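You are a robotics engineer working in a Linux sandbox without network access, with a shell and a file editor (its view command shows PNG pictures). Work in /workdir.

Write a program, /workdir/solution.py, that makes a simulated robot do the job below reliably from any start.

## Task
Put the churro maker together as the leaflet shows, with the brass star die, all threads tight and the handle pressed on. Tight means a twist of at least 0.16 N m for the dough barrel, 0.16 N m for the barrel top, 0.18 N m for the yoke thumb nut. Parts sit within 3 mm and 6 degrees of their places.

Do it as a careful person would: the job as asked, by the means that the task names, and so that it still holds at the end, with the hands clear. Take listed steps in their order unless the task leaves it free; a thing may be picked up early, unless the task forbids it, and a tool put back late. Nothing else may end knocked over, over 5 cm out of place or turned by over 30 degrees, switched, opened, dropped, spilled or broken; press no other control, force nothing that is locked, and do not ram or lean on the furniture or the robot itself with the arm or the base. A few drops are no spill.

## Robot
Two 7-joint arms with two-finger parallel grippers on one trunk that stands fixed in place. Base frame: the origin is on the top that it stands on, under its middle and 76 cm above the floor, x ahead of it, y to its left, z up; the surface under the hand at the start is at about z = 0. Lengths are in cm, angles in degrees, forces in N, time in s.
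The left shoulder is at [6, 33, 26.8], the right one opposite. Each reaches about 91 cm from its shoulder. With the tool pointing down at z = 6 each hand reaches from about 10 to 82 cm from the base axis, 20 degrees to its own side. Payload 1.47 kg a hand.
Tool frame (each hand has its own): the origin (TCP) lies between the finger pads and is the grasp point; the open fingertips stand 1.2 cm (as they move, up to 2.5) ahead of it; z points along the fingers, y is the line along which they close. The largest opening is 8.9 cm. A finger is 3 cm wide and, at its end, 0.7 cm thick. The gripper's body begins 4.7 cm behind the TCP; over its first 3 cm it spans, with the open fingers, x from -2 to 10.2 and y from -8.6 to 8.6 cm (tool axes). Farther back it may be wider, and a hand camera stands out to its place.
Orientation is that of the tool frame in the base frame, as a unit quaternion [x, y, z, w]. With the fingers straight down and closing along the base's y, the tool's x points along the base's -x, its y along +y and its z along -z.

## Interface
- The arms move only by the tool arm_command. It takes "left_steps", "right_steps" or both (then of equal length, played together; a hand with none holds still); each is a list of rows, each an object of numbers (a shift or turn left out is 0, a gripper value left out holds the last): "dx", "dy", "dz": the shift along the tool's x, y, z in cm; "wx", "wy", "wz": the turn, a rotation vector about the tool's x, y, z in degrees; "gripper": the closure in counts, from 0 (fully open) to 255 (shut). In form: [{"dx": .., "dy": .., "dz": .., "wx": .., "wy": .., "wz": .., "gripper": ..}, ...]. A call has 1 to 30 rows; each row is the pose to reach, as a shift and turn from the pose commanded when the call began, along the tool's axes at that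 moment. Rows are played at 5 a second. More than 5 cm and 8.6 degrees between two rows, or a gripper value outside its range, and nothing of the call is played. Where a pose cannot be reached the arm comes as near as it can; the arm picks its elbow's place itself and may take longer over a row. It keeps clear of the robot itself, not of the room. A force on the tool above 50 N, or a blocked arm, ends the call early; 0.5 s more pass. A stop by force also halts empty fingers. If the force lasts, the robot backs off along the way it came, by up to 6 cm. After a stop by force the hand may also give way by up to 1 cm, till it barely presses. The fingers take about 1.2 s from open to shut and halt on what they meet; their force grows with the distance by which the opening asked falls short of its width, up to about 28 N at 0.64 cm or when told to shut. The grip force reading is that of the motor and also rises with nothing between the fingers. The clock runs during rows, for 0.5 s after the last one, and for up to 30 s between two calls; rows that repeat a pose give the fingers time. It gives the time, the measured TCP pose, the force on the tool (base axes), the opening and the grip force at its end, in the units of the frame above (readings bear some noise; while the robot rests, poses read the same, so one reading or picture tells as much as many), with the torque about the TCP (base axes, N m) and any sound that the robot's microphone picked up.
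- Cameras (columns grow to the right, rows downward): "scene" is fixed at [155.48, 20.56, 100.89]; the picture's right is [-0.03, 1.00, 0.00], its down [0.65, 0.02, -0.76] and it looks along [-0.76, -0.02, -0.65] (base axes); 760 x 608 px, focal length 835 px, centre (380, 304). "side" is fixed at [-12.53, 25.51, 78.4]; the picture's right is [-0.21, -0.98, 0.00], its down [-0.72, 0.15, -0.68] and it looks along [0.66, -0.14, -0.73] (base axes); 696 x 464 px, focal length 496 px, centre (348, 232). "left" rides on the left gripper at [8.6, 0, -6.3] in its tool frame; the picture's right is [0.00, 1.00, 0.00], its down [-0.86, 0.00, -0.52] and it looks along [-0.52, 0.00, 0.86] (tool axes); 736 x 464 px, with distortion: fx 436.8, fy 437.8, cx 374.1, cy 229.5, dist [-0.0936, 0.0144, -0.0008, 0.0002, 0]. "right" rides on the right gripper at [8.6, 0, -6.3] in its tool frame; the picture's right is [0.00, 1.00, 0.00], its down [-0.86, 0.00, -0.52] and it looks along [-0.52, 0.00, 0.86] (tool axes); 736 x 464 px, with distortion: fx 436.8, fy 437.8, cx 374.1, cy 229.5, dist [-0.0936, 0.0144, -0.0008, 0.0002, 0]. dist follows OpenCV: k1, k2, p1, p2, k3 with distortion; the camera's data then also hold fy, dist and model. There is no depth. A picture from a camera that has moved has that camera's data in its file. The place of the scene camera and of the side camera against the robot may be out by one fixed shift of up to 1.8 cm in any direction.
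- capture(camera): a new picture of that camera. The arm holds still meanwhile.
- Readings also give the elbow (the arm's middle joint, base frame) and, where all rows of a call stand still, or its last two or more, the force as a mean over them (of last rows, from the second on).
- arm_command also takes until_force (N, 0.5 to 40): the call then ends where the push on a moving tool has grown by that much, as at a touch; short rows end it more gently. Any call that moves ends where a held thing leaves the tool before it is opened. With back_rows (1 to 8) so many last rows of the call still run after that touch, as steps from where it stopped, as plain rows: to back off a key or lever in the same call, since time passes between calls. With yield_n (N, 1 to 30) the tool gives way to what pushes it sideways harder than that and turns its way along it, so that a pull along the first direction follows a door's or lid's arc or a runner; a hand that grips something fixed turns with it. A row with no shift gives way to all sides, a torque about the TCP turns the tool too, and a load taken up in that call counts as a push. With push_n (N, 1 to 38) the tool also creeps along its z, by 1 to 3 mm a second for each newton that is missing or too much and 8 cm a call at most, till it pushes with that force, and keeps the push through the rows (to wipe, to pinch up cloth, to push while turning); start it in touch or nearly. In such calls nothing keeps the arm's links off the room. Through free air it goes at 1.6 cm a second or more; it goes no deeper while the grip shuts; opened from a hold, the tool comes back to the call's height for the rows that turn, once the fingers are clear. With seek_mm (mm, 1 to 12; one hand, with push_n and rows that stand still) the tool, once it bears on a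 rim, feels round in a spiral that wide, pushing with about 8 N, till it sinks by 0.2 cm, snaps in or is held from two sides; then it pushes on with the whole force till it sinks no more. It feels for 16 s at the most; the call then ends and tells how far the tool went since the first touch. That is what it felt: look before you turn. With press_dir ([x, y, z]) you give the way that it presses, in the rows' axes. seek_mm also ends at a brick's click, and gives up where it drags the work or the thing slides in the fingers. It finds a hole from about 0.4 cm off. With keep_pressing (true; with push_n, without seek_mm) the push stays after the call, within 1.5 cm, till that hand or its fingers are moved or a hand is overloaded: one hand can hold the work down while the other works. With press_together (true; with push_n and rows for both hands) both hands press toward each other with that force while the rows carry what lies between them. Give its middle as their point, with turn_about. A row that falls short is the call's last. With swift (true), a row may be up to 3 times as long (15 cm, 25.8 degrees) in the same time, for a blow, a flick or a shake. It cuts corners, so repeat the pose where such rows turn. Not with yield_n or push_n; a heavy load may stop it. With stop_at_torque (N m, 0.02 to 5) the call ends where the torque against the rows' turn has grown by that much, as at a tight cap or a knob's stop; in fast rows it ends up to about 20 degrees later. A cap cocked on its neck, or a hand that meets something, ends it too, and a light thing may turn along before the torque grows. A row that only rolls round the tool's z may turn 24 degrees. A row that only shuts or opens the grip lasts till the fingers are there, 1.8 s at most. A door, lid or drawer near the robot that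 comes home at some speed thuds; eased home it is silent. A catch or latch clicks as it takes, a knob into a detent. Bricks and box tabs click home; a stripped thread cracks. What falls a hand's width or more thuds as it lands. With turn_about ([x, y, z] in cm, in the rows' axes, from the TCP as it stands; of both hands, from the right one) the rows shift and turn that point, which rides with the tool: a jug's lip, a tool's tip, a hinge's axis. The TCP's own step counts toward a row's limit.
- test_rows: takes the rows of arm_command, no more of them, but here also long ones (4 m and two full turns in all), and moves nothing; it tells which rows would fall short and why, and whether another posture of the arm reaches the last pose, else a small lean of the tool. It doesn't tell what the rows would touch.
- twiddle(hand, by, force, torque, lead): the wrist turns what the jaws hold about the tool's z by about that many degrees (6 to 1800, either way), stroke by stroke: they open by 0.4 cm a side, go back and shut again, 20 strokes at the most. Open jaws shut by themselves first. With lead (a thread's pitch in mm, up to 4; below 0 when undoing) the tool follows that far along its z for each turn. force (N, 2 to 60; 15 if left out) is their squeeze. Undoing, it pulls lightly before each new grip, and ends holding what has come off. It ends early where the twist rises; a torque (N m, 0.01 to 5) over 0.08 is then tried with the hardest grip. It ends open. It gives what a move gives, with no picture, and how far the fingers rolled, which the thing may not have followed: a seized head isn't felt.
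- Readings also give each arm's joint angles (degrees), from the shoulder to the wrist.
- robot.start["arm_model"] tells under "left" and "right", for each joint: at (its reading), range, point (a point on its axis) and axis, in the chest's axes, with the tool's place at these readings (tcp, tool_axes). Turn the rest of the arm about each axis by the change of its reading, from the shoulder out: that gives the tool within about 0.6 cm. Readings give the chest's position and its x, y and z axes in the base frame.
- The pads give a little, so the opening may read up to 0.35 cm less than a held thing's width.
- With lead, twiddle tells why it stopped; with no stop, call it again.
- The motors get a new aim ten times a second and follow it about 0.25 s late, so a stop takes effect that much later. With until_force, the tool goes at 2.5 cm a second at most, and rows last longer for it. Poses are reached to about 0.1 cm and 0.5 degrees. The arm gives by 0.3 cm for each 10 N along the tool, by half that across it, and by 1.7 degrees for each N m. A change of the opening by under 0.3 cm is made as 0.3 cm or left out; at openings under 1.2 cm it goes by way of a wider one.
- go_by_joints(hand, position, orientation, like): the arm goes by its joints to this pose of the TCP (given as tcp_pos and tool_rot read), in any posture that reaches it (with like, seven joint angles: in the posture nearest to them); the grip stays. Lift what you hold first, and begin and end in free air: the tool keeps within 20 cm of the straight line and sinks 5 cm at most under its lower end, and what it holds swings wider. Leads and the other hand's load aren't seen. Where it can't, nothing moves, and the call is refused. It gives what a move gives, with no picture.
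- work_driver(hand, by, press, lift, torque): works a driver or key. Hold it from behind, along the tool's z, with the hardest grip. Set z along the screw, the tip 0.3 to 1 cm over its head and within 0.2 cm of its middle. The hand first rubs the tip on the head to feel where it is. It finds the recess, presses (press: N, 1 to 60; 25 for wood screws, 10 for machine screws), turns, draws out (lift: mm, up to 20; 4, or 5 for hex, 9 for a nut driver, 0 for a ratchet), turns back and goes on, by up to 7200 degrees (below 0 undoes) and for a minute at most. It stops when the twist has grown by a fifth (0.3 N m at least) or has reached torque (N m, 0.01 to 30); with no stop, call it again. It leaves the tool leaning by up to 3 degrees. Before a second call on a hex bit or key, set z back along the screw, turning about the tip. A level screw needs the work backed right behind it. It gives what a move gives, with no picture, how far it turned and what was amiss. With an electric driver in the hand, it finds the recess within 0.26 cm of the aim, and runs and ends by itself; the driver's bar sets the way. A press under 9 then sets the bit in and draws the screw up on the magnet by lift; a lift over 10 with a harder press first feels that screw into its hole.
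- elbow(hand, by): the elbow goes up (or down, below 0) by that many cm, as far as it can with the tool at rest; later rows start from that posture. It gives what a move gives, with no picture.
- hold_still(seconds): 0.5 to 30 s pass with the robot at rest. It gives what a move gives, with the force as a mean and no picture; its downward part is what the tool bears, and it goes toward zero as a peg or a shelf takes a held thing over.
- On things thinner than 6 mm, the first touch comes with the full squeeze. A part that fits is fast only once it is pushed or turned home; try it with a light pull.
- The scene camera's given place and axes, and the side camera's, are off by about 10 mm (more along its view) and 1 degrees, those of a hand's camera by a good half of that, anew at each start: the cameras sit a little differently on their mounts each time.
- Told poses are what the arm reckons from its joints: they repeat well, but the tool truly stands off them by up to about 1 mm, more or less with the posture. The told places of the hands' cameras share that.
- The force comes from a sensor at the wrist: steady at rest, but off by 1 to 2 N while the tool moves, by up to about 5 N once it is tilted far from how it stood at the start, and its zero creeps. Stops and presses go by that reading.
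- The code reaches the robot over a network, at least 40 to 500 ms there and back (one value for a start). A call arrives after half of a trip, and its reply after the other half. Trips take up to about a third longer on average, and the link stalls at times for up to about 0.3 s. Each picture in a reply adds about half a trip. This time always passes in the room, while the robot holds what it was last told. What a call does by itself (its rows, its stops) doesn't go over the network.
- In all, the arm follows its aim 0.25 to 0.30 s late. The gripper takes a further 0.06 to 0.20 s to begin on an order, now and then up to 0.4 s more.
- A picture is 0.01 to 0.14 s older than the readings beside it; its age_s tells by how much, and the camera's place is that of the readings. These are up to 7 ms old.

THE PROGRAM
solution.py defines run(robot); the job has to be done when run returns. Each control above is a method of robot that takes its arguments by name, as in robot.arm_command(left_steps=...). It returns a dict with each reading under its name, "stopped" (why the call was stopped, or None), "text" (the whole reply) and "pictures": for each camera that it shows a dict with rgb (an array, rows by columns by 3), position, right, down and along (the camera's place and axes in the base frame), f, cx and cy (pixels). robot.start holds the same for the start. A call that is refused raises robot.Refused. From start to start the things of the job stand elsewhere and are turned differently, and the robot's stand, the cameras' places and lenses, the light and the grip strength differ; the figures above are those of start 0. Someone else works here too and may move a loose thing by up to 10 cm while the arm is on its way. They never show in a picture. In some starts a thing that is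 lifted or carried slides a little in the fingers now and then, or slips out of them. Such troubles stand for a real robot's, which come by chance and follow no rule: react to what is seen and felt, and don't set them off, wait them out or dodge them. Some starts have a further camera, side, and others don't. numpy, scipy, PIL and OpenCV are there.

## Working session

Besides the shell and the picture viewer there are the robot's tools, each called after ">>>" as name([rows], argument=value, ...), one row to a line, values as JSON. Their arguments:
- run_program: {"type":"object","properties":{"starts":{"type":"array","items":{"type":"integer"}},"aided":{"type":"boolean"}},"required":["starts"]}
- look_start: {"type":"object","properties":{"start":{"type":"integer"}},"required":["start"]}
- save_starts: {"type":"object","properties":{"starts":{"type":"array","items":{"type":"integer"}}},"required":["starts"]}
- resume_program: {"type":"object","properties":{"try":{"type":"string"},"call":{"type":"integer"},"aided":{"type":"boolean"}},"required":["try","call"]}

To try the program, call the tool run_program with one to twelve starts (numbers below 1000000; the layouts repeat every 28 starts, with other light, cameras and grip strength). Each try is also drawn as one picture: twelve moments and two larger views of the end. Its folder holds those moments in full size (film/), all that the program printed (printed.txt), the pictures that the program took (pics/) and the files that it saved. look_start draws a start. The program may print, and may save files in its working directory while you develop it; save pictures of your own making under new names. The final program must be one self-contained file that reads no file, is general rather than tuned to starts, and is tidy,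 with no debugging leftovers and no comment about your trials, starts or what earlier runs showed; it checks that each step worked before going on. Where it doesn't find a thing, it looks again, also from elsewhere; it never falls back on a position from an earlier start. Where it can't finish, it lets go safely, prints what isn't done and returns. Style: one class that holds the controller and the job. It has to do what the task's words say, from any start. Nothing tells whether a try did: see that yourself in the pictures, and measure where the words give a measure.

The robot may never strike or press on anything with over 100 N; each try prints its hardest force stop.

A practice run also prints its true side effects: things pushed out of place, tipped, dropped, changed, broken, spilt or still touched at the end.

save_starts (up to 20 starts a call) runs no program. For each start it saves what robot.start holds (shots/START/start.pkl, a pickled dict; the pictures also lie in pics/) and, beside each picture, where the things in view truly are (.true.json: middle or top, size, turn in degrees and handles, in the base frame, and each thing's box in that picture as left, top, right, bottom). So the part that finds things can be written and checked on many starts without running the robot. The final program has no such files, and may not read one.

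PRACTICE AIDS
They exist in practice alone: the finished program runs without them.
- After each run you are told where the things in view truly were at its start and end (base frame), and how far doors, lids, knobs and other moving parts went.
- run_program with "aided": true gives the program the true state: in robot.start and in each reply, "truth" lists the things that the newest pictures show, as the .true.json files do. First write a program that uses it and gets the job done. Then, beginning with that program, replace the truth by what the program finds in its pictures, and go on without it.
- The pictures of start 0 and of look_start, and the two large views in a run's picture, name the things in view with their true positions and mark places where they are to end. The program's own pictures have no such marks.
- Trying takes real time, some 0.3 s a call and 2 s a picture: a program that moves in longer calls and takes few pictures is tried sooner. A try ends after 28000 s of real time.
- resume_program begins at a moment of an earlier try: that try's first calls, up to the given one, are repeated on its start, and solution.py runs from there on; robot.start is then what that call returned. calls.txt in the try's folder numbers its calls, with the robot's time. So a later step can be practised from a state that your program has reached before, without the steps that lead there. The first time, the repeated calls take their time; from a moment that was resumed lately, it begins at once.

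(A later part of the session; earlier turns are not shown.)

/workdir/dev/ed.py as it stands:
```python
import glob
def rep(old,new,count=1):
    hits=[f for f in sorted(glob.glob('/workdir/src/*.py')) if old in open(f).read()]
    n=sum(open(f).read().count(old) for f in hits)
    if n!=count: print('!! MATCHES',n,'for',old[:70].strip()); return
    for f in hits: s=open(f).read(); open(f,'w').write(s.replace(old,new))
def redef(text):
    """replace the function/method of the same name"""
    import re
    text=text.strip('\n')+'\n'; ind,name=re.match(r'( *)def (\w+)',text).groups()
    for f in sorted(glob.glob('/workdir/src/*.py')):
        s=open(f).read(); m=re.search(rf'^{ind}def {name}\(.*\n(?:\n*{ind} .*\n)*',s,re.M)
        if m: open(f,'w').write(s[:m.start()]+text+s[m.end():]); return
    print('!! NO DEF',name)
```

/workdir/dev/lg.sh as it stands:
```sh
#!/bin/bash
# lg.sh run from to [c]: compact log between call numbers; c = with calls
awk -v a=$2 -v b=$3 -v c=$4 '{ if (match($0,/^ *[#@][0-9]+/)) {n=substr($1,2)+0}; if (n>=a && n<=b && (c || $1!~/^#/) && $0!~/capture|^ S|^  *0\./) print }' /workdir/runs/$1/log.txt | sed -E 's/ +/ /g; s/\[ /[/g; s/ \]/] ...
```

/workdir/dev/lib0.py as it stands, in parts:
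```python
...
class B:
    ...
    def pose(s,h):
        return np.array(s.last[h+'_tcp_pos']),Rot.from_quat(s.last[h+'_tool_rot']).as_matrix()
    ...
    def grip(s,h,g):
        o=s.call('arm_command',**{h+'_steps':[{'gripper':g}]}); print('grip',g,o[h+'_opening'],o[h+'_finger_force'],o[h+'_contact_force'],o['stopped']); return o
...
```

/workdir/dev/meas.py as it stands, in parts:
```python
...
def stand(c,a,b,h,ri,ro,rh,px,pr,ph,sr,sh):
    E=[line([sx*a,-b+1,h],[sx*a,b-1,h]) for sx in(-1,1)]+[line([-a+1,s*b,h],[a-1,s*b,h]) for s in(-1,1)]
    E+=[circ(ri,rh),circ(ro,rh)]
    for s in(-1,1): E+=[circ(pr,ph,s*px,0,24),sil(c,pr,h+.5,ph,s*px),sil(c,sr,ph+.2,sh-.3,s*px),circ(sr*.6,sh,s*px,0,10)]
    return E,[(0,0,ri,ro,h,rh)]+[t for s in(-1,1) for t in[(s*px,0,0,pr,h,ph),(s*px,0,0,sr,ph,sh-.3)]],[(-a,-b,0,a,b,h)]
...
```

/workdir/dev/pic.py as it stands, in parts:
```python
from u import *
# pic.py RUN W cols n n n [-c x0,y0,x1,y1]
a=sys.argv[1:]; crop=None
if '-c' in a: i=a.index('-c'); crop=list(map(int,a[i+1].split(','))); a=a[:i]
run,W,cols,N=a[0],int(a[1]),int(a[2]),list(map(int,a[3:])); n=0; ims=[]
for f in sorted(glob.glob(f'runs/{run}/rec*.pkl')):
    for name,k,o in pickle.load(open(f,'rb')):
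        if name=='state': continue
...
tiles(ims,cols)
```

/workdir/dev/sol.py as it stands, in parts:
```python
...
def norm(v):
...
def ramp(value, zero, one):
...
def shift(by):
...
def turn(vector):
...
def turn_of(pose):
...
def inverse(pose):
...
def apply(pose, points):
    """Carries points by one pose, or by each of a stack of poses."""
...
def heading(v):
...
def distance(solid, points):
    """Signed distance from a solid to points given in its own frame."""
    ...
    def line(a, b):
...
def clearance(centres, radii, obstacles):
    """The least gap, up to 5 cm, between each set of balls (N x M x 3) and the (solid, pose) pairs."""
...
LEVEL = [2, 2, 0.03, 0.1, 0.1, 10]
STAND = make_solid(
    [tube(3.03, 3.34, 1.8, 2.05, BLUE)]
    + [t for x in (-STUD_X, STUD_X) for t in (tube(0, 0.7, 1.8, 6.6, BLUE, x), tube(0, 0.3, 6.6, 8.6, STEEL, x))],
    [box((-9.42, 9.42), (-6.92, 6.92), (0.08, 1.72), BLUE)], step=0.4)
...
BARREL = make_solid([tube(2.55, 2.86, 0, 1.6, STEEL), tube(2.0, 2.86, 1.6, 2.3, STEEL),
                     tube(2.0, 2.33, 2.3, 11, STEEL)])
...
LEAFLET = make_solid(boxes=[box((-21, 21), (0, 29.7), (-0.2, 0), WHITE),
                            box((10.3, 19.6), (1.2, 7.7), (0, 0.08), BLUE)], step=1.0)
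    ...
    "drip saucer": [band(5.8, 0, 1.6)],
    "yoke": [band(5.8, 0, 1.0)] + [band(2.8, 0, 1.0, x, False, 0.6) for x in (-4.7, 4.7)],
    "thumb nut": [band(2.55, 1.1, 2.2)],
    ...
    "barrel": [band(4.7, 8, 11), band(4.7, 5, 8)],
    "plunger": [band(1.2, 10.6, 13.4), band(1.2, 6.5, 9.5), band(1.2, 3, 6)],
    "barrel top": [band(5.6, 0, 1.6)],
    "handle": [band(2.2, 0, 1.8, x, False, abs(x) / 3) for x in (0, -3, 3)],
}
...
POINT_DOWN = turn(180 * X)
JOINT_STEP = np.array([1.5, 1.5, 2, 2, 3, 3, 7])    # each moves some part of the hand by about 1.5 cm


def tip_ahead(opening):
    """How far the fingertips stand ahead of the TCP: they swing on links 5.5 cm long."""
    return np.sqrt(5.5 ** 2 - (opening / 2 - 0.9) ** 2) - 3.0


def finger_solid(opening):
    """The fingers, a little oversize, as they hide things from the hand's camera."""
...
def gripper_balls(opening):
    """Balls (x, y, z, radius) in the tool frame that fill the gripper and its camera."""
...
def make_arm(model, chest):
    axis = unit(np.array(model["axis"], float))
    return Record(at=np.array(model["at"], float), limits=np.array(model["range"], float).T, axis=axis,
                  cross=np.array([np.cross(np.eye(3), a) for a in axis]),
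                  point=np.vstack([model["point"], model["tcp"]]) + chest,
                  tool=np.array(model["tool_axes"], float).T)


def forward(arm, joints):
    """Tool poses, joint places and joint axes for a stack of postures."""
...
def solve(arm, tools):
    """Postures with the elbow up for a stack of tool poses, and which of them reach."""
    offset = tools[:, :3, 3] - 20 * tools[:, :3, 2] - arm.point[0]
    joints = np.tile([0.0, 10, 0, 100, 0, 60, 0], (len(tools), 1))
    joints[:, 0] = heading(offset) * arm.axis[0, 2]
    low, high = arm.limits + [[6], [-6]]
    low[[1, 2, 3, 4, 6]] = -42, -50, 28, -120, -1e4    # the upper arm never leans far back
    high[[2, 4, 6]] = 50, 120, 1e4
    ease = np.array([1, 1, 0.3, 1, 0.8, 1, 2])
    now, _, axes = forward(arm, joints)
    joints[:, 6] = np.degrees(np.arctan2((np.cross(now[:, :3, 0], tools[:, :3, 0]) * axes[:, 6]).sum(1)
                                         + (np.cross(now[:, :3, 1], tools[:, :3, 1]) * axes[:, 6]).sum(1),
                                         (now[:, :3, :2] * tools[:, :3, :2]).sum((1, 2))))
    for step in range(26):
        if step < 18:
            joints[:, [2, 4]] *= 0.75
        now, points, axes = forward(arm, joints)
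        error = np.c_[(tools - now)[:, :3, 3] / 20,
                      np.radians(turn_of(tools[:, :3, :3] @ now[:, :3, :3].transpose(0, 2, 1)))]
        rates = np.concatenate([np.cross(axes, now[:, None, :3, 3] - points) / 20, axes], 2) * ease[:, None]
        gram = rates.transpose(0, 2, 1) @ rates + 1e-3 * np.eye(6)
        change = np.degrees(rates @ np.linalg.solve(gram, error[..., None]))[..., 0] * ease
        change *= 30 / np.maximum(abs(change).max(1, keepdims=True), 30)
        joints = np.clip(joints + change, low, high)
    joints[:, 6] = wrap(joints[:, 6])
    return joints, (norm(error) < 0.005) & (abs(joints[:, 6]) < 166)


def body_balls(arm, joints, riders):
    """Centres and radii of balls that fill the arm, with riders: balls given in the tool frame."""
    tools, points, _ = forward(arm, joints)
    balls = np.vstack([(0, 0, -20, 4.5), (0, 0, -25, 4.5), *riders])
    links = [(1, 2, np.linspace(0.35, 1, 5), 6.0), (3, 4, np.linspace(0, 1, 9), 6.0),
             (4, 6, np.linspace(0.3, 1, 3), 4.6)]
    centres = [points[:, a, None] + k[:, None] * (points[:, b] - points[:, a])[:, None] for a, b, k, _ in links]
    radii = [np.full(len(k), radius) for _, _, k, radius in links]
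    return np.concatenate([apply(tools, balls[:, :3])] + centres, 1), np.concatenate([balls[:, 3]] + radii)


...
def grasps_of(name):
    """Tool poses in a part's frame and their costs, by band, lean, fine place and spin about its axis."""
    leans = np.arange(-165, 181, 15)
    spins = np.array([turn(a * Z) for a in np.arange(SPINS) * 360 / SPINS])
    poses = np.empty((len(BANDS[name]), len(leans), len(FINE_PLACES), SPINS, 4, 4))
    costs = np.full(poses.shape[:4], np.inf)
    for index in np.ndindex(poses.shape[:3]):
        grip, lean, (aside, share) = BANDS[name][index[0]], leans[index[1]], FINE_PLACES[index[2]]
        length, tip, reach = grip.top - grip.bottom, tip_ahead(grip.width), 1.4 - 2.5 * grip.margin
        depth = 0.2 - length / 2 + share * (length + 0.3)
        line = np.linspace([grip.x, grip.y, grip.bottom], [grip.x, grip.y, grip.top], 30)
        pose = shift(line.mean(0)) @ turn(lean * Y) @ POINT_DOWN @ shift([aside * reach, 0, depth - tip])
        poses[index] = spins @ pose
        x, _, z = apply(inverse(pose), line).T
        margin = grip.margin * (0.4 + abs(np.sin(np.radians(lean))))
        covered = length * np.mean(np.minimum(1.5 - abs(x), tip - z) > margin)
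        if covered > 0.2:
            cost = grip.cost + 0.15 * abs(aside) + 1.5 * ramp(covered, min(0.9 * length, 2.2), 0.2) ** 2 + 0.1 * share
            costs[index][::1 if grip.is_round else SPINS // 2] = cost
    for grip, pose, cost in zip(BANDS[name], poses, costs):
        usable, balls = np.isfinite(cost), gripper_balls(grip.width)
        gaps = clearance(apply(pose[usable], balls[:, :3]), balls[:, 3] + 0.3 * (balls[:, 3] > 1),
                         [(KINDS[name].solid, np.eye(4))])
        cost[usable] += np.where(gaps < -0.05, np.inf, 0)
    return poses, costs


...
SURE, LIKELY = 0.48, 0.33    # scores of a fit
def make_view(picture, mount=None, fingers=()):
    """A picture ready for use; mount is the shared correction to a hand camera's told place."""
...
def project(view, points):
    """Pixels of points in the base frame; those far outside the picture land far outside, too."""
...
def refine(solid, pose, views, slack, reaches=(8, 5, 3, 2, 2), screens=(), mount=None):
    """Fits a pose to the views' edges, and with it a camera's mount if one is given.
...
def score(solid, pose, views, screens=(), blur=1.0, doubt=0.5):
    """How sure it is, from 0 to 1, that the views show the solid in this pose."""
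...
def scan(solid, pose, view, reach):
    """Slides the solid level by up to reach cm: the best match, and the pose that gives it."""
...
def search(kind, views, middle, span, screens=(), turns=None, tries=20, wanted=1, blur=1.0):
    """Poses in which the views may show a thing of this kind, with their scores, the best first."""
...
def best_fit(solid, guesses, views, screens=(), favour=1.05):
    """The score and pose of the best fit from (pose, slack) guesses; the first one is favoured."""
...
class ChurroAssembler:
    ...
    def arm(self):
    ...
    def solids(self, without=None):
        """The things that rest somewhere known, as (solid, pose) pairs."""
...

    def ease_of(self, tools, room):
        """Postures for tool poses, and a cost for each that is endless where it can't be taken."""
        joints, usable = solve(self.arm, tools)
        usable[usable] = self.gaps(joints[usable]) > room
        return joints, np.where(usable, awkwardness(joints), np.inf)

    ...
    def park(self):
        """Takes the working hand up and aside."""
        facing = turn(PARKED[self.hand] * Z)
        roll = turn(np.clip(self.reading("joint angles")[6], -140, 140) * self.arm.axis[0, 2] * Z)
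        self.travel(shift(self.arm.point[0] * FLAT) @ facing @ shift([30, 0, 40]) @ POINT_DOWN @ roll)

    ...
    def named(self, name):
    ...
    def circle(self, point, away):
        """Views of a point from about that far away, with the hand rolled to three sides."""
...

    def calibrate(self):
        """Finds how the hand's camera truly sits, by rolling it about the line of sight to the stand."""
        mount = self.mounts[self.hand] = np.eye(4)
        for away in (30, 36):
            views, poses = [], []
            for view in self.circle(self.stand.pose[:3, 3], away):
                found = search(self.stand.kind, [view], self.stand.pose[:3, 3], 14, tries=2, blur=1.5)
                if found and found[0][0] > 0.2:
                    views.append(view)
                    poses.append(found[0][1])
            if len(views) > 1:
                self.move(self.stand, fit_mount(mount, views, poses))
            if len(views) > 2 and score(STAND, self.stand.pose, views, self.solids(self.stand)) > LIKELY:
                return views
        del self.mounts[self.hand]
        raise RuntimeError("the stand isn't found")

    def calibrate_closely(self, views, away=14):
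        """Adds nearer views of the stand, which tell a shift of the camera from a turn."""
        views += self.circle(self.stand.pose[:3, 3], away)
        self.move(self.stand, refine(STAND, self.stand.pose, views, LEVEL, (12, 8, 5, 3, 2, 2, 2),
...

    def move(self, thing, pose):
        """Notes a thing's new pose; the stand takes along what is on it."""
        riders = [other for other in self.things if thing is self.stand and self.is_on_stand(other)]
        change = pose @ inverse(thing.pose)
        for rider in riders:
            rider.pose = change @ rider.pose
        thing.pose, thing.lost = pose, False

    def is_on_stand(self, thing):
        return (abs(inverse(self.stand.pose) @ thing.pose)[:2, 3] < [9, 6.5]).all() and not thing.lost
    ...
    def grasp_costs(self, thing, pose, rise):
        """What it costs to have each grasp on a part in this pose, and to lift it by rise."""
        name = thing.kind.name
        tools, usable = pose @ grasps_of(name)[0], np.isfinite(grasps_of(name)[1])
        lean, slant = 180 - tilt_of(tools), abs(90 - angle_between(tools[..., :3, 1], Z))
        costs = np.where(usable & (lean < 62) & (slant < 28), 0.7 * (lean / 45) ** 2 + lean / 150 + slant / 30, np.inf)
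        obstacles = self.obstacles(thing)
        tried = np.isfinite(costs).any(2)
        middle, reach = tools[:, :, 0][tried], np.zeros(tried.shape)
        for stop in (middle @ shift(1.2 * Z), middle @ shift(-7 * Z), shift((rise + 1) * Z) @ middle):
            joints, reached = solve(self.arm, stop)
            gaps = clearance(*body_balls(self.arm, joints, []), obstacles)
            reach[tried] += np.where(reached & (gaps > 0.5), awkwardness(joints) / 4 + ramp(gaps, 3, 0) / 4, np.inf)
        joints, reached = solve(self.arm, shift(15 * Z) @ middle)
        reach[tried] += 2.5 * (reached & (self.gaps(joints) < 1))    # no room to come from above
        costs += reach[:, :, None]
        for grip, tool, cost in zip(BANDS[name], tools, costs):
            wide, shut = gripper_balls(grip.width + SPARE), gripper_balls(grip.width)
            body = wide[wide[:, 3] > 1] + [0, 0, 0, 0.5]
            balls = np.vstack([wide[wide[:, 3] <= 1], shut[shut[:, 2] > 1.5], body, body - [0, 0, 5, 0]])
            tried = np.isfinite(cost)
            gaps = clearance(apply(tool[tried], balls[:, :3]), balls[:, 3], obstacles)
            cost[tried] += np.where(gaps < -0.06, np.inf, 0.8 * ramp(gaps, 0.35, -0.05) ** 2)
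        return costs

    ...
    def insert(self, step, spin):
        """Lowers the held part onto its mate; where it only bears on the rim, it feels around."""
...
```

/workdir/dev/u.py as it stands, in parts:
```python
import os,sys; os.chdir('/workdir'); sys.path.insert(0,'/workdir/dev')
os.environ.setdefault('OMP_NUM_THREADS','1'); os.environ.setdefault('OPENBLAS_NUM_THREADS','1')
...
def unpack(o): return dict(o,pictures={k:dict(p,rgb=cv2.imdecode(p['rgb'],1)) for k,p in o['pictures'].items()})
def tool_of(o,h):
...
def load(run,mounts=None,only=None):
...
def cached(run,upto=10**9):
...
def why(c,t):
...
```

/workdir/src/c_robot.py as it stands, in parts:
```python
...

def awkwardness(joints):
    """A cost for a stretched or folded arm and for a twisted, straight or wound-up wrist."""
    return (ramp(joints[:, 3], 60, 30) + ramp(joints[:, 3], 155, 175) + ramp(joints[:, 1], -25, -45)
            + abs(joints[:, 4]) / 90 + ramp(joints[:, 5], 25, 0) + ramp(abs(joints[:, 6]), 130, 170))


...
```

View /workdir/v/a.png

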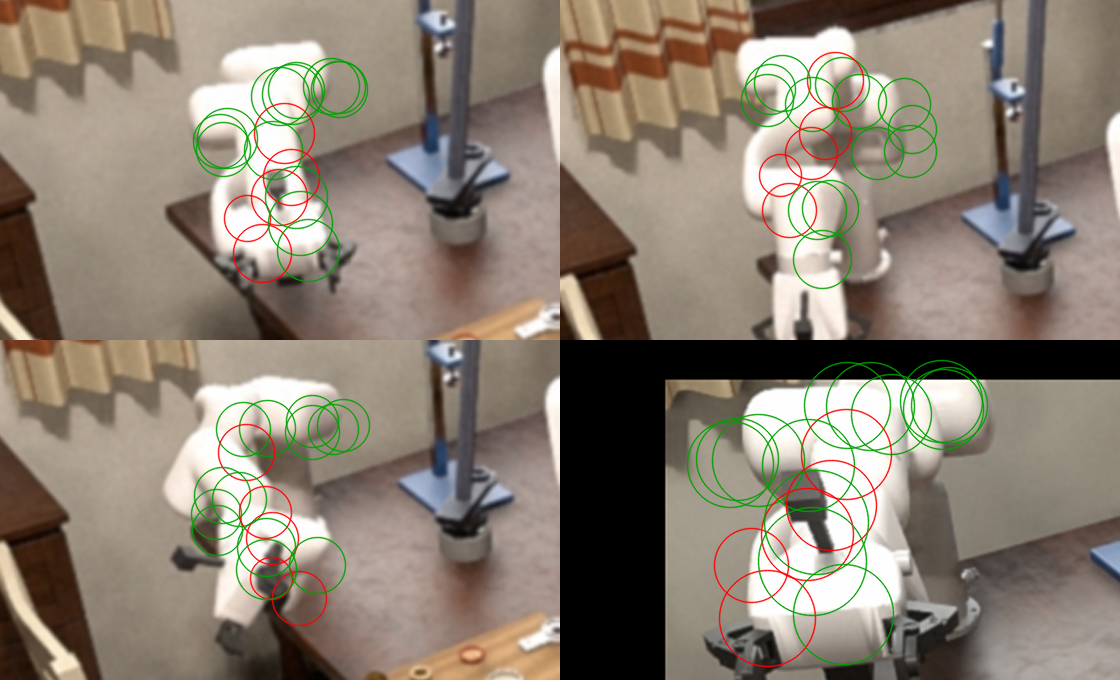

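```bash
cd /workdir
python3 - <<'E'
import sys; sys.path.insert(0,'/workdir/dev')
from ed import *
redef('''
def body_balls(arm, joints, riders):
    """Centres and radii of balls that fill the arm, with riders: balls given in the tool frame."""
    tools, points, axes = forward(arm, joints)
    link, (x, y, z) = ARM_BALLS[:, 0].astype(int), ARM_BALLS[:, 1:4].T[..., None]
    across, along = axes[:, link | 1], axes[:, (link + 1) & ~1] * arm.side
    centres = points[:, link] + x * np.cross(across, along) + y * arm.side * across + z * along
    balls = np.vstack([(0, 0, -19, 4.3), *riders])
    return np.concatenate([apply(tools, balls[:, :3]), centres], 1), np.r_[balls[:, 3], ARM_BALLS[:, 4]]
''')
rep('''moves some part of the hand by about 1.5 cm
''','''moves some part of the hand by about 1.5 cm
# Balls that fill the right arm as it points straight up: the joint they ride on, x, y, z from it, radius.
ARM_BALLS = np.array([
    (1, 0, 2, 0, 4.9), (1, 0, 8.5, 0, 5.0), (1, 0, 9, 5, 4.6), (1, 0, 9, 10, 4.6), (1, 0, 7.5, 15, 4.8),
    (1, 0, 0.5, 15.5, 4.8), (1, 0, 0, 21, 4.6), (2, 2.5, 0, -4, 4.7), (2, 5.2, 0, 0, 4.8), (3, 0, -6.5, 0, 4.7),
    (3, -3.5, -7.5, 5, 4.3), (3, -7, -6.5, 11, 4.3), (3, -7.7, 0, 13, 4.3), (4, 0, 0, -16, 4.0),
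    (4, 0, -0.5, -11.5, 4.0), (4, 0, -5, -11, 4.0), (4, 0, -5.5, -5.5, 3.9), (4, 0, -5, 0, 4.1),
    (5, 0, 0.5, 0, 4.3), (5, -4, 0, 0, 4.3), (5, -7.6, 0, -0.5, 4.3), (5, -7.6, 0, 4.5, 4.3)])
''')
rep('''limits=np.array(model["range"], float).T, axis=axis,
                  cross=''','''limits=np.array(model["range"], float).T, axis=axis,
                  side=np.sign(axis[0, 2]),    # the left arm mirrors the right
                  cross=''')
rep('heading(offset) * arm.axis[0, 2]','heading(offset) * arm.side')
rep('self.arm.axis[0, 2]','self.arm.side',3)
E
cat > /tmp/a5.py <<'E'
import sys,re; sys.path.insert(0,'/workdir/dev')
from u import *
for d in sorted(glob.glob('runs/016_*')):
    c=cached(d[5:],130); L=c.named('leaflet')[0]; arm=c.arms['left']
    st=pickle.load(open(d+'/rec00.pkl','rb'))[0][2]
    Q=[(0,st['left_joint angles'])]+[(int(m[1]),eval(m[2])) for m in re.finditer(r'#(\d+) \w+ l t\d+ p\S+ q(\S+)',open(d+'/log.txt').read())]
    G=[]
    for (_,a),(n,b) in zip(Q,Q[1:]):
        C,R=body_balls(arm,np.linspace(a,b,12),[]); g=distance(LEAFLET,apply(inverse(L.pose),C))-R; G.append((round(g.min(),1),n,int(g.min(0).argmin())-1))
    print(d[-2:],[(float(g),n,b) for g,n,b in sorted(G)[:12 if d[-2:]=='72' else 2]])
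E
python3 /tmp/a5.py
```

```text
56 [(3.1, 1, 1), (3.1, 4, 1)]
57 [(9.9, 464, 9), (9.9, 465, 9)]
59 [(2.8, 528, 20), (2.8, 530, 20)]
60 [(9.0, 721, 0), (9.0, 723, 0)]
63 [(5.8, 1, 0), (5.8, 4, 0)]
65 [(5.8, 1, 0), (5.8, 4, 0)]
68 [(2.9, 298, 1), (3.1, 4, 1)]
72 [(0.2, 538, 1), (0.3, 4, 1), (0.3, 7, 1), (0.7, 142, 3), (0.7, 143, 3), (0.7, 144, 3), (0.9, 491, 3), (0.9, 492, 3), (0.9, 493, 3), (1.1, 129, 3), (1.1, 130, 3), (1.1, 131, 3)]
73 [(3.3, 226, 17), (3.3, 227, 17)]
80 [(7.8, 1, 0), (7.8, 4, 0)]
```

```bash
cd /workdir && python3 - <<'E'
import sys; sys.path.insert(0,'/workdir/dev')
from ed import *
redef('''
def link_balls(arm, joints, balls):
    """Centres and radii of balls that ride on the arm's links."""
    _, points, axes = forward(arm, joints)
    link, (x, y, z) = balls[:, 0].astype(int), balls[:, 1:4].T[..., None]
    across, along = axes[:, link | 1], axes[:, (link + 1) & ~1] * arm.side
    return points[:, link] + x * np.cross(across, along) + y * arm.side * across + z * along, balls[:, 4]
'''.replace('link_balls','body_balls'))
rep('def body_balls(arm, joints, balls):','def link_balls(arm, joints, balls):')
rep('def awkwardness(joints):','''def body_balls(arm, joints, riders):
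    """Centres and radii of balls that fill the arm, with riders: balls given in the tool frame."""
    balls = np.vstack([(0, 0, -19, 4.3), *riders])
    centres, radii = link_balls(arm, joints, ARM_BALLS)
    return np.concatenate([apply(forward(arm, joints)[0], balls[:, :3]), centres], 1), np.r_[balls[:, 3], radii]


def awkwardness(joints):''')
s=open('src/c_robot.py').read(); i=s.index('ARM_BALLS = np'); j=s.index('\n\n',i)
open('src/c_robot.py','w').write(s[:i]+'''SHOULDER_BALLS = np.array([(1, 0, y, z, 5.4) for y, z in ((9.5, 0), (9.5, 5), (9.5, 10), (8.5, 15))])
ARM_BALLS = np.array([
    (1, 0, 0.5, 15.5, 5), (1, 0, 0, 21, 4.8), (2, 2.5, 0, -4, 5), (2, 5.2, 0, 0, 5.1), (3, 0, -6.5, 0, 5.1),
    (3, -3.5, -7.5, 5, 4.7), (3, -7, -6.5, 11, 4.7), (3, -7.7, 0, 13, 4.6), (4, 0, 0, -16, 4.3),
    (4, 0, -0.5, -11.5, 4.3), (4, 0, -5, -11, 4.3), (4, 0, -5.5, -5.5, 4.3), (4, 0, -5, 0, 4.5),
    (5, 0, 0.5, 0, 4.6), (5, -4, 0, 0, 4.5), (5, -7.6, 0, -0.5, 4.6), (5, -7.6, 0, 4.5, 4.5)])'''+s[j:])
rep('''    def ease_of(self, tools, room):''','''    def strain(self, joints):
        """A cost for awkward postures, and for those that bring the shoulder's housing near something."""
        gaps = clearance(*link_balls(self.arm, joints, SHOULDER_BALLS), self.solids())
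        return np.where(gaps < -3, np.inf, awkwardness(joints) + 6 * ramp(gaps, 1, -3))

    def ease_of(self, tools, room):''')
rep('np.where(usable, awkwardness(joints), np.inf)','np.where(usable, self.strain(joints), np.inf)')
rep('(gaps > 0.5), awkwardness(joints) / 4','(gaps > 0.5), self.strain(joints) / 4')
E
cat > /tmp/a6.py <<'E'
import sys,re; sys.path.insert(0,'/workdir/dev')
from u import *
c=cached('016_start56'); why(c,[t for t in c.named('thumb nut') if not t.fitted][0])
c=cached('016_start59'); why(c,c.named('handle')[0]); print(c.stand.pose[:3,3])
E
python3 /tmp/a6.py; (python3 dev/m.py 29 31 32 37 40 & python3 dev/m.py 44 45 49 50 55; wait) | cut -c1-330
```

```text
thumb nut [ 1.   -0.03 -0.    0.    0.    1.   81.68 28.92  0.99]
  left 0.3
  right inf alone inf
  spots [[57.0, 32.0, 1.0], [50.0, 26.0, 0.0], [32.0, 2.0, 1.0]]
handle [ 0.84  0.54 -0.    0.   -0.    1.   86.4  22.87  0.95]
  left 1.4
  right inf alone inf
  spots [[71.0, 27.0, 1.0], [45.0, 30.0, 0.0], [15.0, -11.0, 0.0]]
[51.47 16.01  0.  ]
   mock: rows out of reach [21.81 26.58  3.52]
   mock: rows out of reach [21.81 26.58  3.52]
29 sim724 cpu42 saucer:l0.2 0/0 | yoke:l1.7 15/15 | mb nut:l0.1 0/0 | mb nut:l0.5 15/15 | ar die:l2.3 15/34 | gasket:l1.5 15/15 | barrel:l0.1 0/0 | lunger:l0.4 15/15 | el top:l3.4 45/45 | handle:l0.1 0/0
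   mock: rows out of reach [86.18 22.84  4.11]
   mock: rows out of reach [86.18 22.84  4.11]
31 sim717 cpu37 saucer:l0.2 0/0 | yoke:l1.0 0/0 | mb nut:l2.3 45/21 | mb nut:l0.1 0/0 | ar die:l0.8 0/0 | gasket:l1.5 15/15 | barrel:l0.1 0/0 | lunger:l0.5 15/15 | el top:l0.7 15/15 | handle:l2.2 30/30
32 sim740 cpu47 saucer:l0.4 0/0 | yoke:l2.1 30/30 | mb nut:l0.1 0/0 | mb nut:l0.1 0/0 | ar die:l2.2 15/32 | gasket:l1.5 15/15 | barrel:l2.9 45/51 | lunger:l0.1 0/0 | el top:l0.1 0/0 | handle:l1.2 15/20
37 sim762 cpu74 saucer:l1.5 15/15 | yoke:l0.8 0/0 | mb nut:l0.1 0/0 | mb nut:l0.5 15/15 | ar die:l0.8 0/0 | gasket:l1.5 15/15 | barrel:l2.9 45/49 | lunger:l6.3 105/10* | lunger:l2.8 45/45 | el top:l0.1 0/0 | handle:l0.1 0/0
40 sim750 cpu36 saucer:l1.0 15/15 | yoke:l0.7 0/0 | mb nut:l0.1 0/0 | mb nut:l0.1 0/0 | ar die:r2.0 0/0 | gasket:l2.2 30/30 | barrel:l0.1 0/0 | lunger:l0.1 0/0 | el top:l0.1 0/0 | handle:l0.1 0/0
44 sim786 cpu89 saucer:l0.2 0/0 | yoke:l0.9 0/0 | mb nut:l3.0 30/30 | mb nut:l1.8 15/15 | ar die:l0.8 0/0 | gasket:l1.5 15/15 | barrel:l2.9 60/33 | lunger:l9.7 120/23* | lunger:l3.0 60/30 | el top:l0.7 15/15 | handle:l0.2 0/0
45 sim798 cpu79 saucer:l0.2 0/0 | yoke:l0.7 0/0 | mb nut:l0.1 0/0 | mb nut:l6.4 90/1* | mb nut:l3.0 60/30 | ar die:l0.8 0/0 | gasket:l1.5 15/15 | barrel:l6.6 105/11* | barrel:l2.5 45/45 | lunger:l0.1 0/0 | el top:l0.8 15/15 | handle:l0.6 0/0
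49 sim762 cpu59 saucer:l0.2 0/0 | yoke:l0.8 0/0 | mb nut:l0.1 0/0 | mb nut:l6.4 105/16* | mb nut:l2.7 45/45 | ar die:l2.4 15/15 | gasket:l1.5 15/15 | barrel:l3.0 60/34 | lunger:l0.1 0/0 | el top:l0.7 15/15 | handle:l0.1 0/0
50 sim768 cpu69 saucer:l0.9 15/15 | yoke:l0.6 0/0 | mb nut:l0.1 0/0 | mb nut:l0.1 0/0 | ar die:l3.2 45/3* | ar die:l0.8 0/0 | gasket:l2.2 30/30 | barrel:l3.2 60/34 | lunger:l0.1 0/0 | el top:l0.5 15/1 | handle:l6.8 45/45
55 sim764 cpu76 saucer:l0.4 0/0 | yoke:l0.4 0/0 | mb nut:l0.1 0/0 | mb nut:l0.1 0/0 | ar die:l2.2 15/34 | gasket:l1.5 15/15 | barrel:l2.6 45/48 | lunger:l7.7 120/28* | lunger:l2.6 45/45 | el top:l0.6 15/3 | handle:l0.8 15/15
```

```bash
cd /workdir && grep -n -E "^@.*(barrel at|insert|plan)|thud|^Trying" runs/016_start60/log.txt | sed -E 's/ +/ /g; s/^[0-9]+://; s/ t[0-9]+ / /' | awk 'NR>18' | cut -c1-140 | head -24
```

```text
@373 insert: True z8.25 [0.64 0.59 0.66]
@427 plan: left cost2.16 lean15/32 g[0.26 0. 4.67] seat []
@434 plan: left cost2.16 lean15/32 g[0.26 0. 4.67] seat []
@451 insert: True z6.45 [0.6 0.71 0.61]
@460 plan: left cost1.51 lean15/15 g[0.83 1.83 2.92] seat []
@467 plan: left cost1.51 lean15/15 g[0.83 1.83 2.92] seat []
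@484 insert: True z9.22 [0.73 0.54 0.68]
@514 plan: left cost2.71 lean45/49 g[-1.06 -0. 10.56] seat []
@521 inspect: barrel at[50.16 57.51 3.74] tilt93.9 err[-0.14 0.01 0.14] ttilt94 [0.56 0.73 0.82 0.72 0.73]
@521 plan: left cost2.73 lean45/49 g[-1.06 -0. 10.56] seat []
@525 reach_for: barrel at[50.15 57.52 3.74] tilt93.9 err[-0.15 0.02 0.14] ttilt94 [0.63]
@531 refit_held: [6.64 0.08 8.28] ax[-40.53 -0.6 ] barrel at[43.71 30.75 15.93] tilt0.7 rel[-0.09 -0.08 10.43] err[0.11 0.05 0.03] ttilt1 [0
@542 refit_held: [6.67 0.11 8.29] ax[-40.48 -0.75] barrel at[43.72 30.79 15.73] tilt0.2 rel[-0.03 -0.02 10.27] err[0.02 0.09 0.03] ttilt0 [0
@544 insert: True z8.47 [0.65 0. 0.56 0.05 0.56 0.56 0.86 0.64]
@553 inspect: barrel at[43.72 30.76 14.01] tilt0.1 rel[-0.01 -0.02 8.51] err[-5.68 12.56 11.31] ttilt94 LOST [0.76 0.04 0.15 0.08 0.15 0.29 
@560 seek: 16 barrel at[49.3 18.34 2.89] tilt93.6 rel[-5.8 -7.92 3.24] err[-0.1 0.14 0.19] ttilt94 [0.64]
@566 inspect: barrel at[49.29 18.32 2.77] tilt93.6 rel[-5.81 -7.93 3.12] err[-0.11 0.12 0.07] ttilt94 [0.5 0.67 0.85]
@566 plan: left cost2.98 lean60/34 g[-1.3 0. 10.25] seat []
@570 reach_for: barrel at[49.29 18.34 2.77] tilt93.6 rel[-5.79 -7.91 3.12] err[-0.11 0.14 0.07] ttilt94 [0.69]
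@575 refit_held: [-8.36 0.07 6.17] ax[50.02 -0.52] barrel at[43.7 30.75 15.8 ] tilt0.3 rel[-0.07 -0.04 10.3 ] err[-0.1 -0.05 -0.1 ] ttilt0 [
@591 refit_held: [-8.44 0.1 5.66] ax[51.45 -0.82] barrel at[43.65 30.51 15.96] tilt3.1 rel[-0.53 -0.31 10.5 ] err[ 0.35 0.51 -0.04] ttilt14 
@645 refit_held: [-9.03 0.05 4.09] ax[55.05 -0.56] barrel at[43.28 30.28 15.83] tilt10.0 rel[-1.61 -0.34 10.45] err[-0.12 -0.02 0.03] ttilt1
@660 refit_held: [-9.04 0.02 4.07] ax[55.12 -0.31] barrel at[43.72 30.77 15.77] tilt0.4 rel[-0.05 0.01 10.27] err[-0.08 -0.03 -0.03] ttilt1 
@669 insert: True z8.50 [0.81 0. 0.75 0.23 0.74 0.74 0.77 0.02 0.19 0.01 0.09 0.12]
```

```bash
cd /workdir && dev/lg.sh 016_start60 543 549 c | cut -c1-125; dev/lg.sh 016_start60 575 597 c | cut -c1-165; python3 dev/pic.py 016_start60 400 3 542 549 591
```

```text
 #543 arm l p[44.81,30.54,20.68] F[.1,.4,-1.9] Tz.03 w4.68/25.5 
 #544 arm l p[44.84,30.68,19.05] F[-.2,.2,.1] Tz.05 w4.64/25.6  row 14 : t
@544 insert: True z8.47 [.65 . .56 .05 .56 .56 .86 .64]
 #545 arm l p[44.84,30.68,19.04] F[.2,.4,-.4] Tz.02 w5.9/.0 
 #546 arm l p[48.82,30.36,23.06] F[.2,.4,-.6] Tz.02 w5.9/.2 
 #547 arm l p[48.81,30.36,23.04] F[.2,.4,-.3] Tz.01 w8.89/.0 
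 #548 go_ l p[43.71,30.81,30.43] F[-.1,.1,-.1] Tz.0 w8.89/.0 
@575 held: [-8.36 .07 6.17] ax[50.02 -.52] barrel tilt.3 rel[-.07 -.04 10.3] err[-.1 -.05 -.1] [.81]
 #576 go_ l p[43.01,29.64,23.63] F[.5,-1.3,-1.8] Tz.15 w4.61/24.8 
 #577 go_ l p[49.01,29.72,21.6] F[.5,-1.7,-1.5] Tz.16 w4.61/25.5 
 #579 go_ l p[49.09,29.76,26.1] F[.5,-1.4,-1.6] Tz.16 w4.61/24.8 
 #580 go_ l p[43.73,30.79,26.15] F[-.2,-.1,-1.5] Tz.0 w4.61/24.3 
 #581 go_ l p[43.72,30.75,19.65] F[-.1,.0,-1.5] Tz.01 w4.61/24.5 
 #583 go_ l p[43.72,30.8,22.61] F[.2,-.2,-1.7] Tz.01 w4.61/24.7 
 #584 go_ l p[43.7,30.8,19.62] F[.0,-.1,-1.6] Tz.01 w4.61/24.7 
 #586 go_ l p[43.74,30.75,19.6] F[-.2,-.2,-1.7] Tz.0 w4.61/24.4 
@587 inspect: stand rel[-. -. .] err[-.09 .12 -.08] [.75 .23 .74 .74 .77 .02 .19 .01 .09 .12]
@587 line_up: seat[43.71 30.71] off[-. -.11] [.81 . .75 .23 .74 .74 .77 .02 .19 .01 .09 .12]
 #588 go_ l p[43.73,30.73,22.64] F[.3,-.3,-1.4] Tz.0 w4.61/24.4 
 #589 go_ l p[43.01,29.59,22.61] F[.4,-1.5,-1.8] Tz.15 w4.61/24.2 
 #590 go_ l p[43.03,29.58,20.6] F[.6,-1.6,-1.6] Tz.17 w4.61/24.5 
@591 held: [-8.44 .1 5.66] ax[51.45 -.82] barrel tilt3.1 rel[-.53 -.31 10.5] err[.35 .51 -.04] ttilt14 [.45]
 #592 arm l p[42.97,29.61,20.17] F[.5,-1.7,-.2] Tz.18 w4.61/24.5 
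 #593 arm l p[42.98,29.62,20.16] F[.6,-1.2,.6] Tz.18 w4.61/24.4  row 3 : th
 #594 arm l p[42.94,29.49,20.36] F[.5,-1.7,-1.8] Tz.18 w4.61/24.5 
 #595 arm l p[42.94,29.53,20.42] F[.6,-1.7,-1.7] Tz.18 w4.61/23.9 
 #596 arm l p[42.94,29.53,20.14] F[.4,-1.3,.6] Tz.2 w4.61/24.8  row 5 : th
 #597 arm l p[42.96,29.44,20.41] F[.7,-1.7,-1.7] Tz.18 w4.61/24.9 
```

View /workdir/v/a.png

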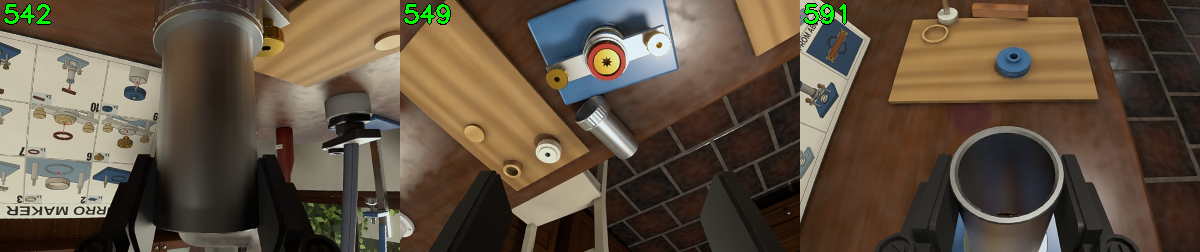

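```bash
cd /workdir && for d in runs/016_* runs/010_*; do awk -v s=${d##*start} '/^ *#.* p\[/{prev=last; last=$0} /slipped/{ match(last,/p\[[^]]*\]/); a=substr(last,RSTART,RLENGTH); match(prev,/p\[[^]]*\]/); b=substr(prev,RSTART,RLENGTH); split(last,w," "); print s,w[1],w[2],$4,$5,b,"->",a }' $d/log.txt; done
```

```text
57 #468 go_ barrel top p[77.37,71.4,32.72] -> p[76.76,56.66,30.03]
59 #354 go_ gasket slipped p[49.45,-1.8,15.47] -> p[51.54,17.99,13.57]
59 #437 go_ barrel slipped p[62.06,34.92,11.44] -> p[62.1,34.84,21.54]
59 #519 go_ plunger slipped p[74.04,45.54,29.61] -> p[62.8,23.9,34.58]
63 #288 go_ star die p[20.46,-8.25,17.01] -> p[47.12,17.47,17.17]
65 #507 arm barrel top p[65.39,48.16,3.33] -> p[65.42,48.17,5.64]
72 #528 go_ plunger slipped p[54.9,0.52,28.64] -> p[54.33,0.31,30.76]
80 #371 go_ barrel slipped p[50.25,56.18,7.39] -> p[49.82,37.71,17.72]
30 #620 arm gasket slipped p[47.22,19.67,11.57] -> p[47.23,19.63,12.72]
```

```bash
cd /workdir && dev/lg.sh 016_start72 500 540 c | cut -c1-150 | tail -32; python3 dev/pic.py 016_start72 400 3 533 535 537
```

```text
 #505 go_ l p[59.47,24.41,15.79] F[.2,-.4,-.3] Tz-.02 w8.88/.0 
 #507 go_ l p[59.46,24.43,15.76] F[.1,-.3,-.1] Tz-.01 w8.88/.1 
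@508 inspect: plunger tilt90.4 err[-.07 .05 .07] ttilt92 [.44 .62 .78 .74]
@508 plan: left cost3.70 lean60/30 g[-2.15 .57 13.28] seat
 #509 go_ l p[63.96,32.14,8.65] F[.3,-.5,.0] Tz-.07 w8.88/.0 
 #511 arm l p[63.51,31.6,7.95] F[.4,-.4,-.1] Tz-.07 w2.41/.0 
 #512 arm l p[62.48,29.64,3.87] F[.3,-.5,.1] Tz-.08 w2.41/.1 
 #513 arm l p[62.49,29.67,3.89] F[.7,-.4,.0] Tz-.04 w1.15/25.5 
 #514 arm l p[62.4,29.55,6.41] F[-.3,-2.7,-.9] Tz-.07 w1.15/25.8 
 #515 go_ l p[60.44,29.7,37.33] F[.2,-.7,-1.4] Tz-.08 w1.15/25.1 
 #516 go_ l p[53.78,-1.44,37.38] F[.4,-.9,-1.2] Tz.12 w.81/23.0 
 #517 go_ l p[53.76,-1.4,33.02] F[.2,-.7,-.8] Tz.07 w.81/22.8 
@518 held: [-10.48 -.07 8.46] ax[49.79 .21] plunger tilt.2 rel[.06 -.07 19.73] err[-.77 -1.16 .63] ttilt8 [.19]
 #519 go_ l p[47.73,-1.4,34.06] F[.2,-.9,-.9] Tz.11 w.81/22.4 
 #521 go_ l p[54.9,.43,28.57] F[-.6,-1.5,-.7] Tz-.02 w.81/23.4 
 #523 go_ l p[51.02,3.0,22.97] F[.4,-.6,-1.2] Tz-.01 w.81/22.5 
 #525 go_ l p[51.02,2.91,25.97] F[.4,-.6,-1.2] Tz-.02 w.81/22.3 
 #526 go_ l p[54.9,.52,28.64] F[.8,.4,-.6] Tz-.01 w.81/22.2 
@527 inspect: stand rel[. . .] err[-.03 .11 -.04] [.78 .13 .77 .77 .85 .01 .02]
@527 line_up: seat[54.9 .34] off[.03 -.08] [.19 .02 .78 .13 .77 .77 .85 .01 .02]
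 #528 go_ l p[54.33,.31,30.76] F[-.3,-2.6,-.2] Tz.22 w.18/.1 stopped : the held th heard: thud
Trying again: the plunger slipped out of the fingers.
 #529 arm l p[54.44,.51,30.69] F[.6,-.6,.1] Tz.06 w2.41/.1 
 #530 arm l p[54.44,.51,30.67] F[.7,-.6,.1] Tz.07 w8.88/.1 
 #531 go_ l p[51.6,2.43,41.97] F[.5,-.1,.4] Tz-.02 w8.88/.1 
 #533 go_ l p[51.59,2.38,41.91] F[.4,-.6,-.1] Tz-.01 w8.88/.0 
 #535 go_ l p[51.56,2.4,41.94] F[.4,-.6,.2] Tz-.01 w8.88/.1 
@536 inspect: plunger tilt101.8 rel[-7.64 -2.09 10.26] err[22.67 -1.55 7.08] ttilt92 [.09 .16 .2 .2 .35 .85]
Giving up: the plunger can't be gripped where it lies. Not fitted: plunger, barrel top, handle.
 #537 arm l p[51.56,2.4,41.95] F[.5,-.7,.0] Tz-.01 w8.88/.1 
 #538 go_ l p[30.63,50.14,40.01] F[.3,-.7,-.2] Tz-.01 w8.88/.1 
END sim 1103 real 1419 cpu 129 calls 538
```

View /workdir/v/a.png

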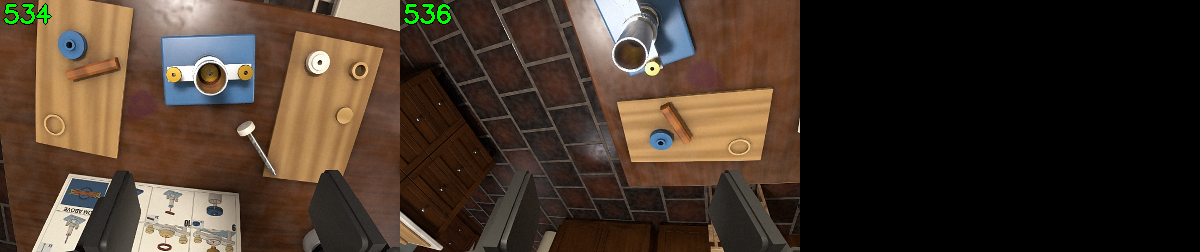

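```bash
cd /workdir && python3 - <<'E'
import sys; sys.path.insert(0,'/workdir/dev')
from ed import *
# bands: rolled bands for the handle, lever cost instead of fixed costs
redef('''
def band(width, bottom, top, x=0.0, is_round=True, roll=0, y=0.0, margin=0.2):
    """A place to grip a part: the fingers close across a line, a margin inside their pads' edges.

    The line stands upright in the part, unless it is rolled about the part's x.
    """
    return Record(width=width, bottom=bottom, top=top, is_round=is_round, margin=margin,
                  pose=shift([x, y, (bottom + top) / 2]) @ turn(roll * X))
''')
rep('band(2.8, 0, 1.0, x, False, 0.6)','band(2.8, 0, 1.0, x, False)')
rep('''[band(2.2, 0, 1.8, x, False, abs(x) / 3) for x in (0, -3, 3)],''','''[band(2.2, bottom, bottom + 1.8, x, False, roll)
               for bottom, roll in ((0, 0), (0.2, 90)) for x in (0, -3, 3)],''')
rep('[band(1.2, 10.6, 13.4), band','[band(1.2, 10.2, 12.8), band')
rep('''        line = np.linspace([grip.x, grip.y, grip.bottom], [grip.x, grip.y, grip.top], 30)
        pose = shift(line.mean(0)) @ turn(lean * Y) @ POINT_DOWN @ shift([aside * reach, 0, depth - tip])
        poses[index] = spins @ pose
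        x, _, z = apply(inverse(pose), line).T''','''        pose = turn(lean * Y) @ POINT_DOWN @ shift([aside * reach, 0, depth - tip])
        poses[index] = spins @ grip.pose @ pose
        x, _, z = apply(inverse(pose), np.linspace(-Z, Z, 30) * length / 2).T''')
rep('cost = grip.cost + 0.15 * abs(aside)','cost = 0.15 * abs(aside)')
rep('''            cost[tried] += np.where(gaps < -0.06, np.inf, 0.8 * ramp(gaps, 0.35, -0.05) ** 2)
''','''            lever = norm(pose[:2, :3] @ (grip.pose[:3, 3] - thing.kind.solid.centre))
            cost[tried] += np.where(gaps < -0.06, np.inf, 0.8 * ramp(gaps, 0.35, -0.05) ** 2 + lever / 8)
''')
# calibration from the known pose
redef('''
    def calibrate(self):
        """Finds how the hand's camera truly sits, by rolling it about the line of sight to the stand."""
        mount = self.mounts[self.hand] = np.eye(4)
        for away in (30, 36):
            views, poses, screens = [], [], self.solids(self.stand)
            for view in self.circle(self.stand.pose[:3, 3], away):
                found = search(self.stand.kind, [view], self.stand.pose[:3, 3], 14, tries=2, blur=1.5)
                guesses = [(pose, LEVEL) for _, pose in found + [scan(STAND, self.stand.pose, view, 3)]]
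                sureness, pose = best_fit(STAND, guesses, [view], screens)
                if sureness > 0.3:
                    views.append(view)
                    poses.append(self.stand.pose @ nearest_twin(inverse(self.stand.pose) @ pose))
            if len(views) > 1:
                self.move(self.stand, fit_mount(mount, views, poses, screens))
            if len(views) > 2 and score(STAND, self.stand.pose, views, self.solids(self.stand), doubt=0.1) > LIKELY:
                return views
        del self.mounts[self.hand]
        raise RuntimeError("the stand isn't found")
'''.replace('self.stand.pose @ nearest_twin(inverse(self.stand.pose) @ pose)','pose'))
redef('''
def fit_mount(mount, views, poses, screens):
    """Sets a camera's mount so that the stand's poses, each from one view alone, become one."""
    points = STAND.cloud[::20]
    poses = [pose @ turn(180 * (pose[:, 0] @ poses[0][:, 0] < 0) * Z) for pose in poses]
    seen = np.array([project(view, apply(pose, points)) for view, pose in zip(views, poses)])

    def placed(values):
        mount[:] = shift(values[:3]) @ turn(values[3:6])
        return shift([*values[6:8], 0]) @ turn(values[8] * Z)

    def misses(values):
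        places = apply(placed(values), points)
        return np.r_[2 * values[:6], np.ravel([project(view, places) for view in views] - seen)]

    first = np.r_[np.zeros(6), poses[0][:2, 3], heading(poses[0][:, 0])]
    pose = placed(least_squares(misses, first, loss="soft_l1").x)
    return refine(STAND, pose, views, LEVEL, screens=screens, mount=mount)
''')
redef('''
    def move(self, thing, pose):
        """Notes a thing's new pose; the stand, whose two ends look alike, takes along what is on it."""
        if thing is self.stand:
            pose = pose @ turn(180 * (pose[:, 0] @ thing.pose[:, 0] < 0) * Z)
            for rider in [other for other in self.things if other is not thing and self.is_on_stand(other)]:
                rider.pose = pose @ inverse(thing.pose) @ rider.pose
        thing.pose, thing.lost = pose, False
''')
E
cat > /tmp/a7.py <<'E'
import sys,re; sys.path.insert(0,'/workdir/dev')
from u import *
run='016_start68'; n0=int(re.search(r'#(\d+) capture right',open(f'runs/{run}/log.txt').read())[1]); c=cached(run,n0); c.hand='right'
V=[];n=0
for f in sorted(glob.glob(f'runs/{run}/rec*.pkl')):
    for name,k,o in pickle.load(open(f,'rb')):
        if isinstance(o,str): continue
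        if 'left_tcp_pos' in o: st=o
        if name=='capture' and k['camera']=='right' and len(V)<6: V.append((unpack(o)['pictures']['right'],[(finger_solid(st['right_opening']),tool_of(st,'right'))]))
p0=c.stand.pose.copy(); it=iter([V[:3],V[3:]])
c.circle=lambda p,a:[make_view(x,c.mounts['right'],f) for x,f in next(it)]
bf=sol.best_fit
def b(*a,**k): r=bf(*a,**k); print(round(r[0],2),r[1][:2,3],heading(r[1][:,0]).round(1)); return r
sol.best_fit=b
vs=c.calibrate(); m=c.mounts['right']; print(m[:3,3],turn_of(m),(c.stand.pose-p0)[:3,3],score(STAND,c.stand.pose,vs,c.solids(c.stand),doubt=.1))
for s in (56,60):
    run=f'016_start{s}'; L=open(f'runs/{run}/log.txt').read()
    for m in re.finditer(r'@(\d+) t\d+ plan:.*\n(?:.*\n){0,8}?@(\d+) t\d+ reach_for: thumb',L):
        c=cached(run,int(m[1])); B=c.named('barrel')[0]; print(s,m[1],B.pose[:3,3],end=' ')
        Q=[(int(x[1]),eval(x[2]),float(x[3])) for x in re.finditer(r'#(\d+) \w+ l t\d+ p\S+ q(\S+) .* w([\d.]+)/',L) if int(m[1])-8<=int(x[1])<=int(m[2])+6]
        print([(n,round(float(clearance(*body_balls(c.arm,np.linspace(a,b,12),[gripper_balls(w)]),[(BARREL,B.pose)]).min()),1)) for (_,a,_),(n,b,w) in zip(Q,Q[1:])])
E
python3 /tmp/a7.py 2>&1 | sed 's/, 5.0)/)/g'
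```

```text
0.53 [ 46.41 -11.54] 65.5
0.51 [ 46.27 -12.52] 66.0
0.48 [ 45.29 -11.79] 66.0
[-0.49 -0.14  0.29] [ 0.01 -0.28 -0.08] [-0.04 -0.06  0.  ] 0.7179231719849805
56 116 [65.58 22.58  3.89] [(110), (111), (113), (115), (117), (119), (120), (121), (122), (123), (124), (126)]
60 250 [44.49 59.78  3.97] [(244), (245), (247), (249), (251), (253), (254), (255), (256), (257), (258), (259)]
60 264 [44.49 59.78  3.97] [(257), (258), (259), (261), (263), (265), (267), (268), (269), (270), (271), (273)]
60 358 [46.51 61.63  4.07] [(351), (353), (355), (356), (357), (359, 3.3), (361, 2.9), (362, 1.5), (363, 2.0), (364, 2.0), (365, 2.2), (366, 3.3), (368)]
```

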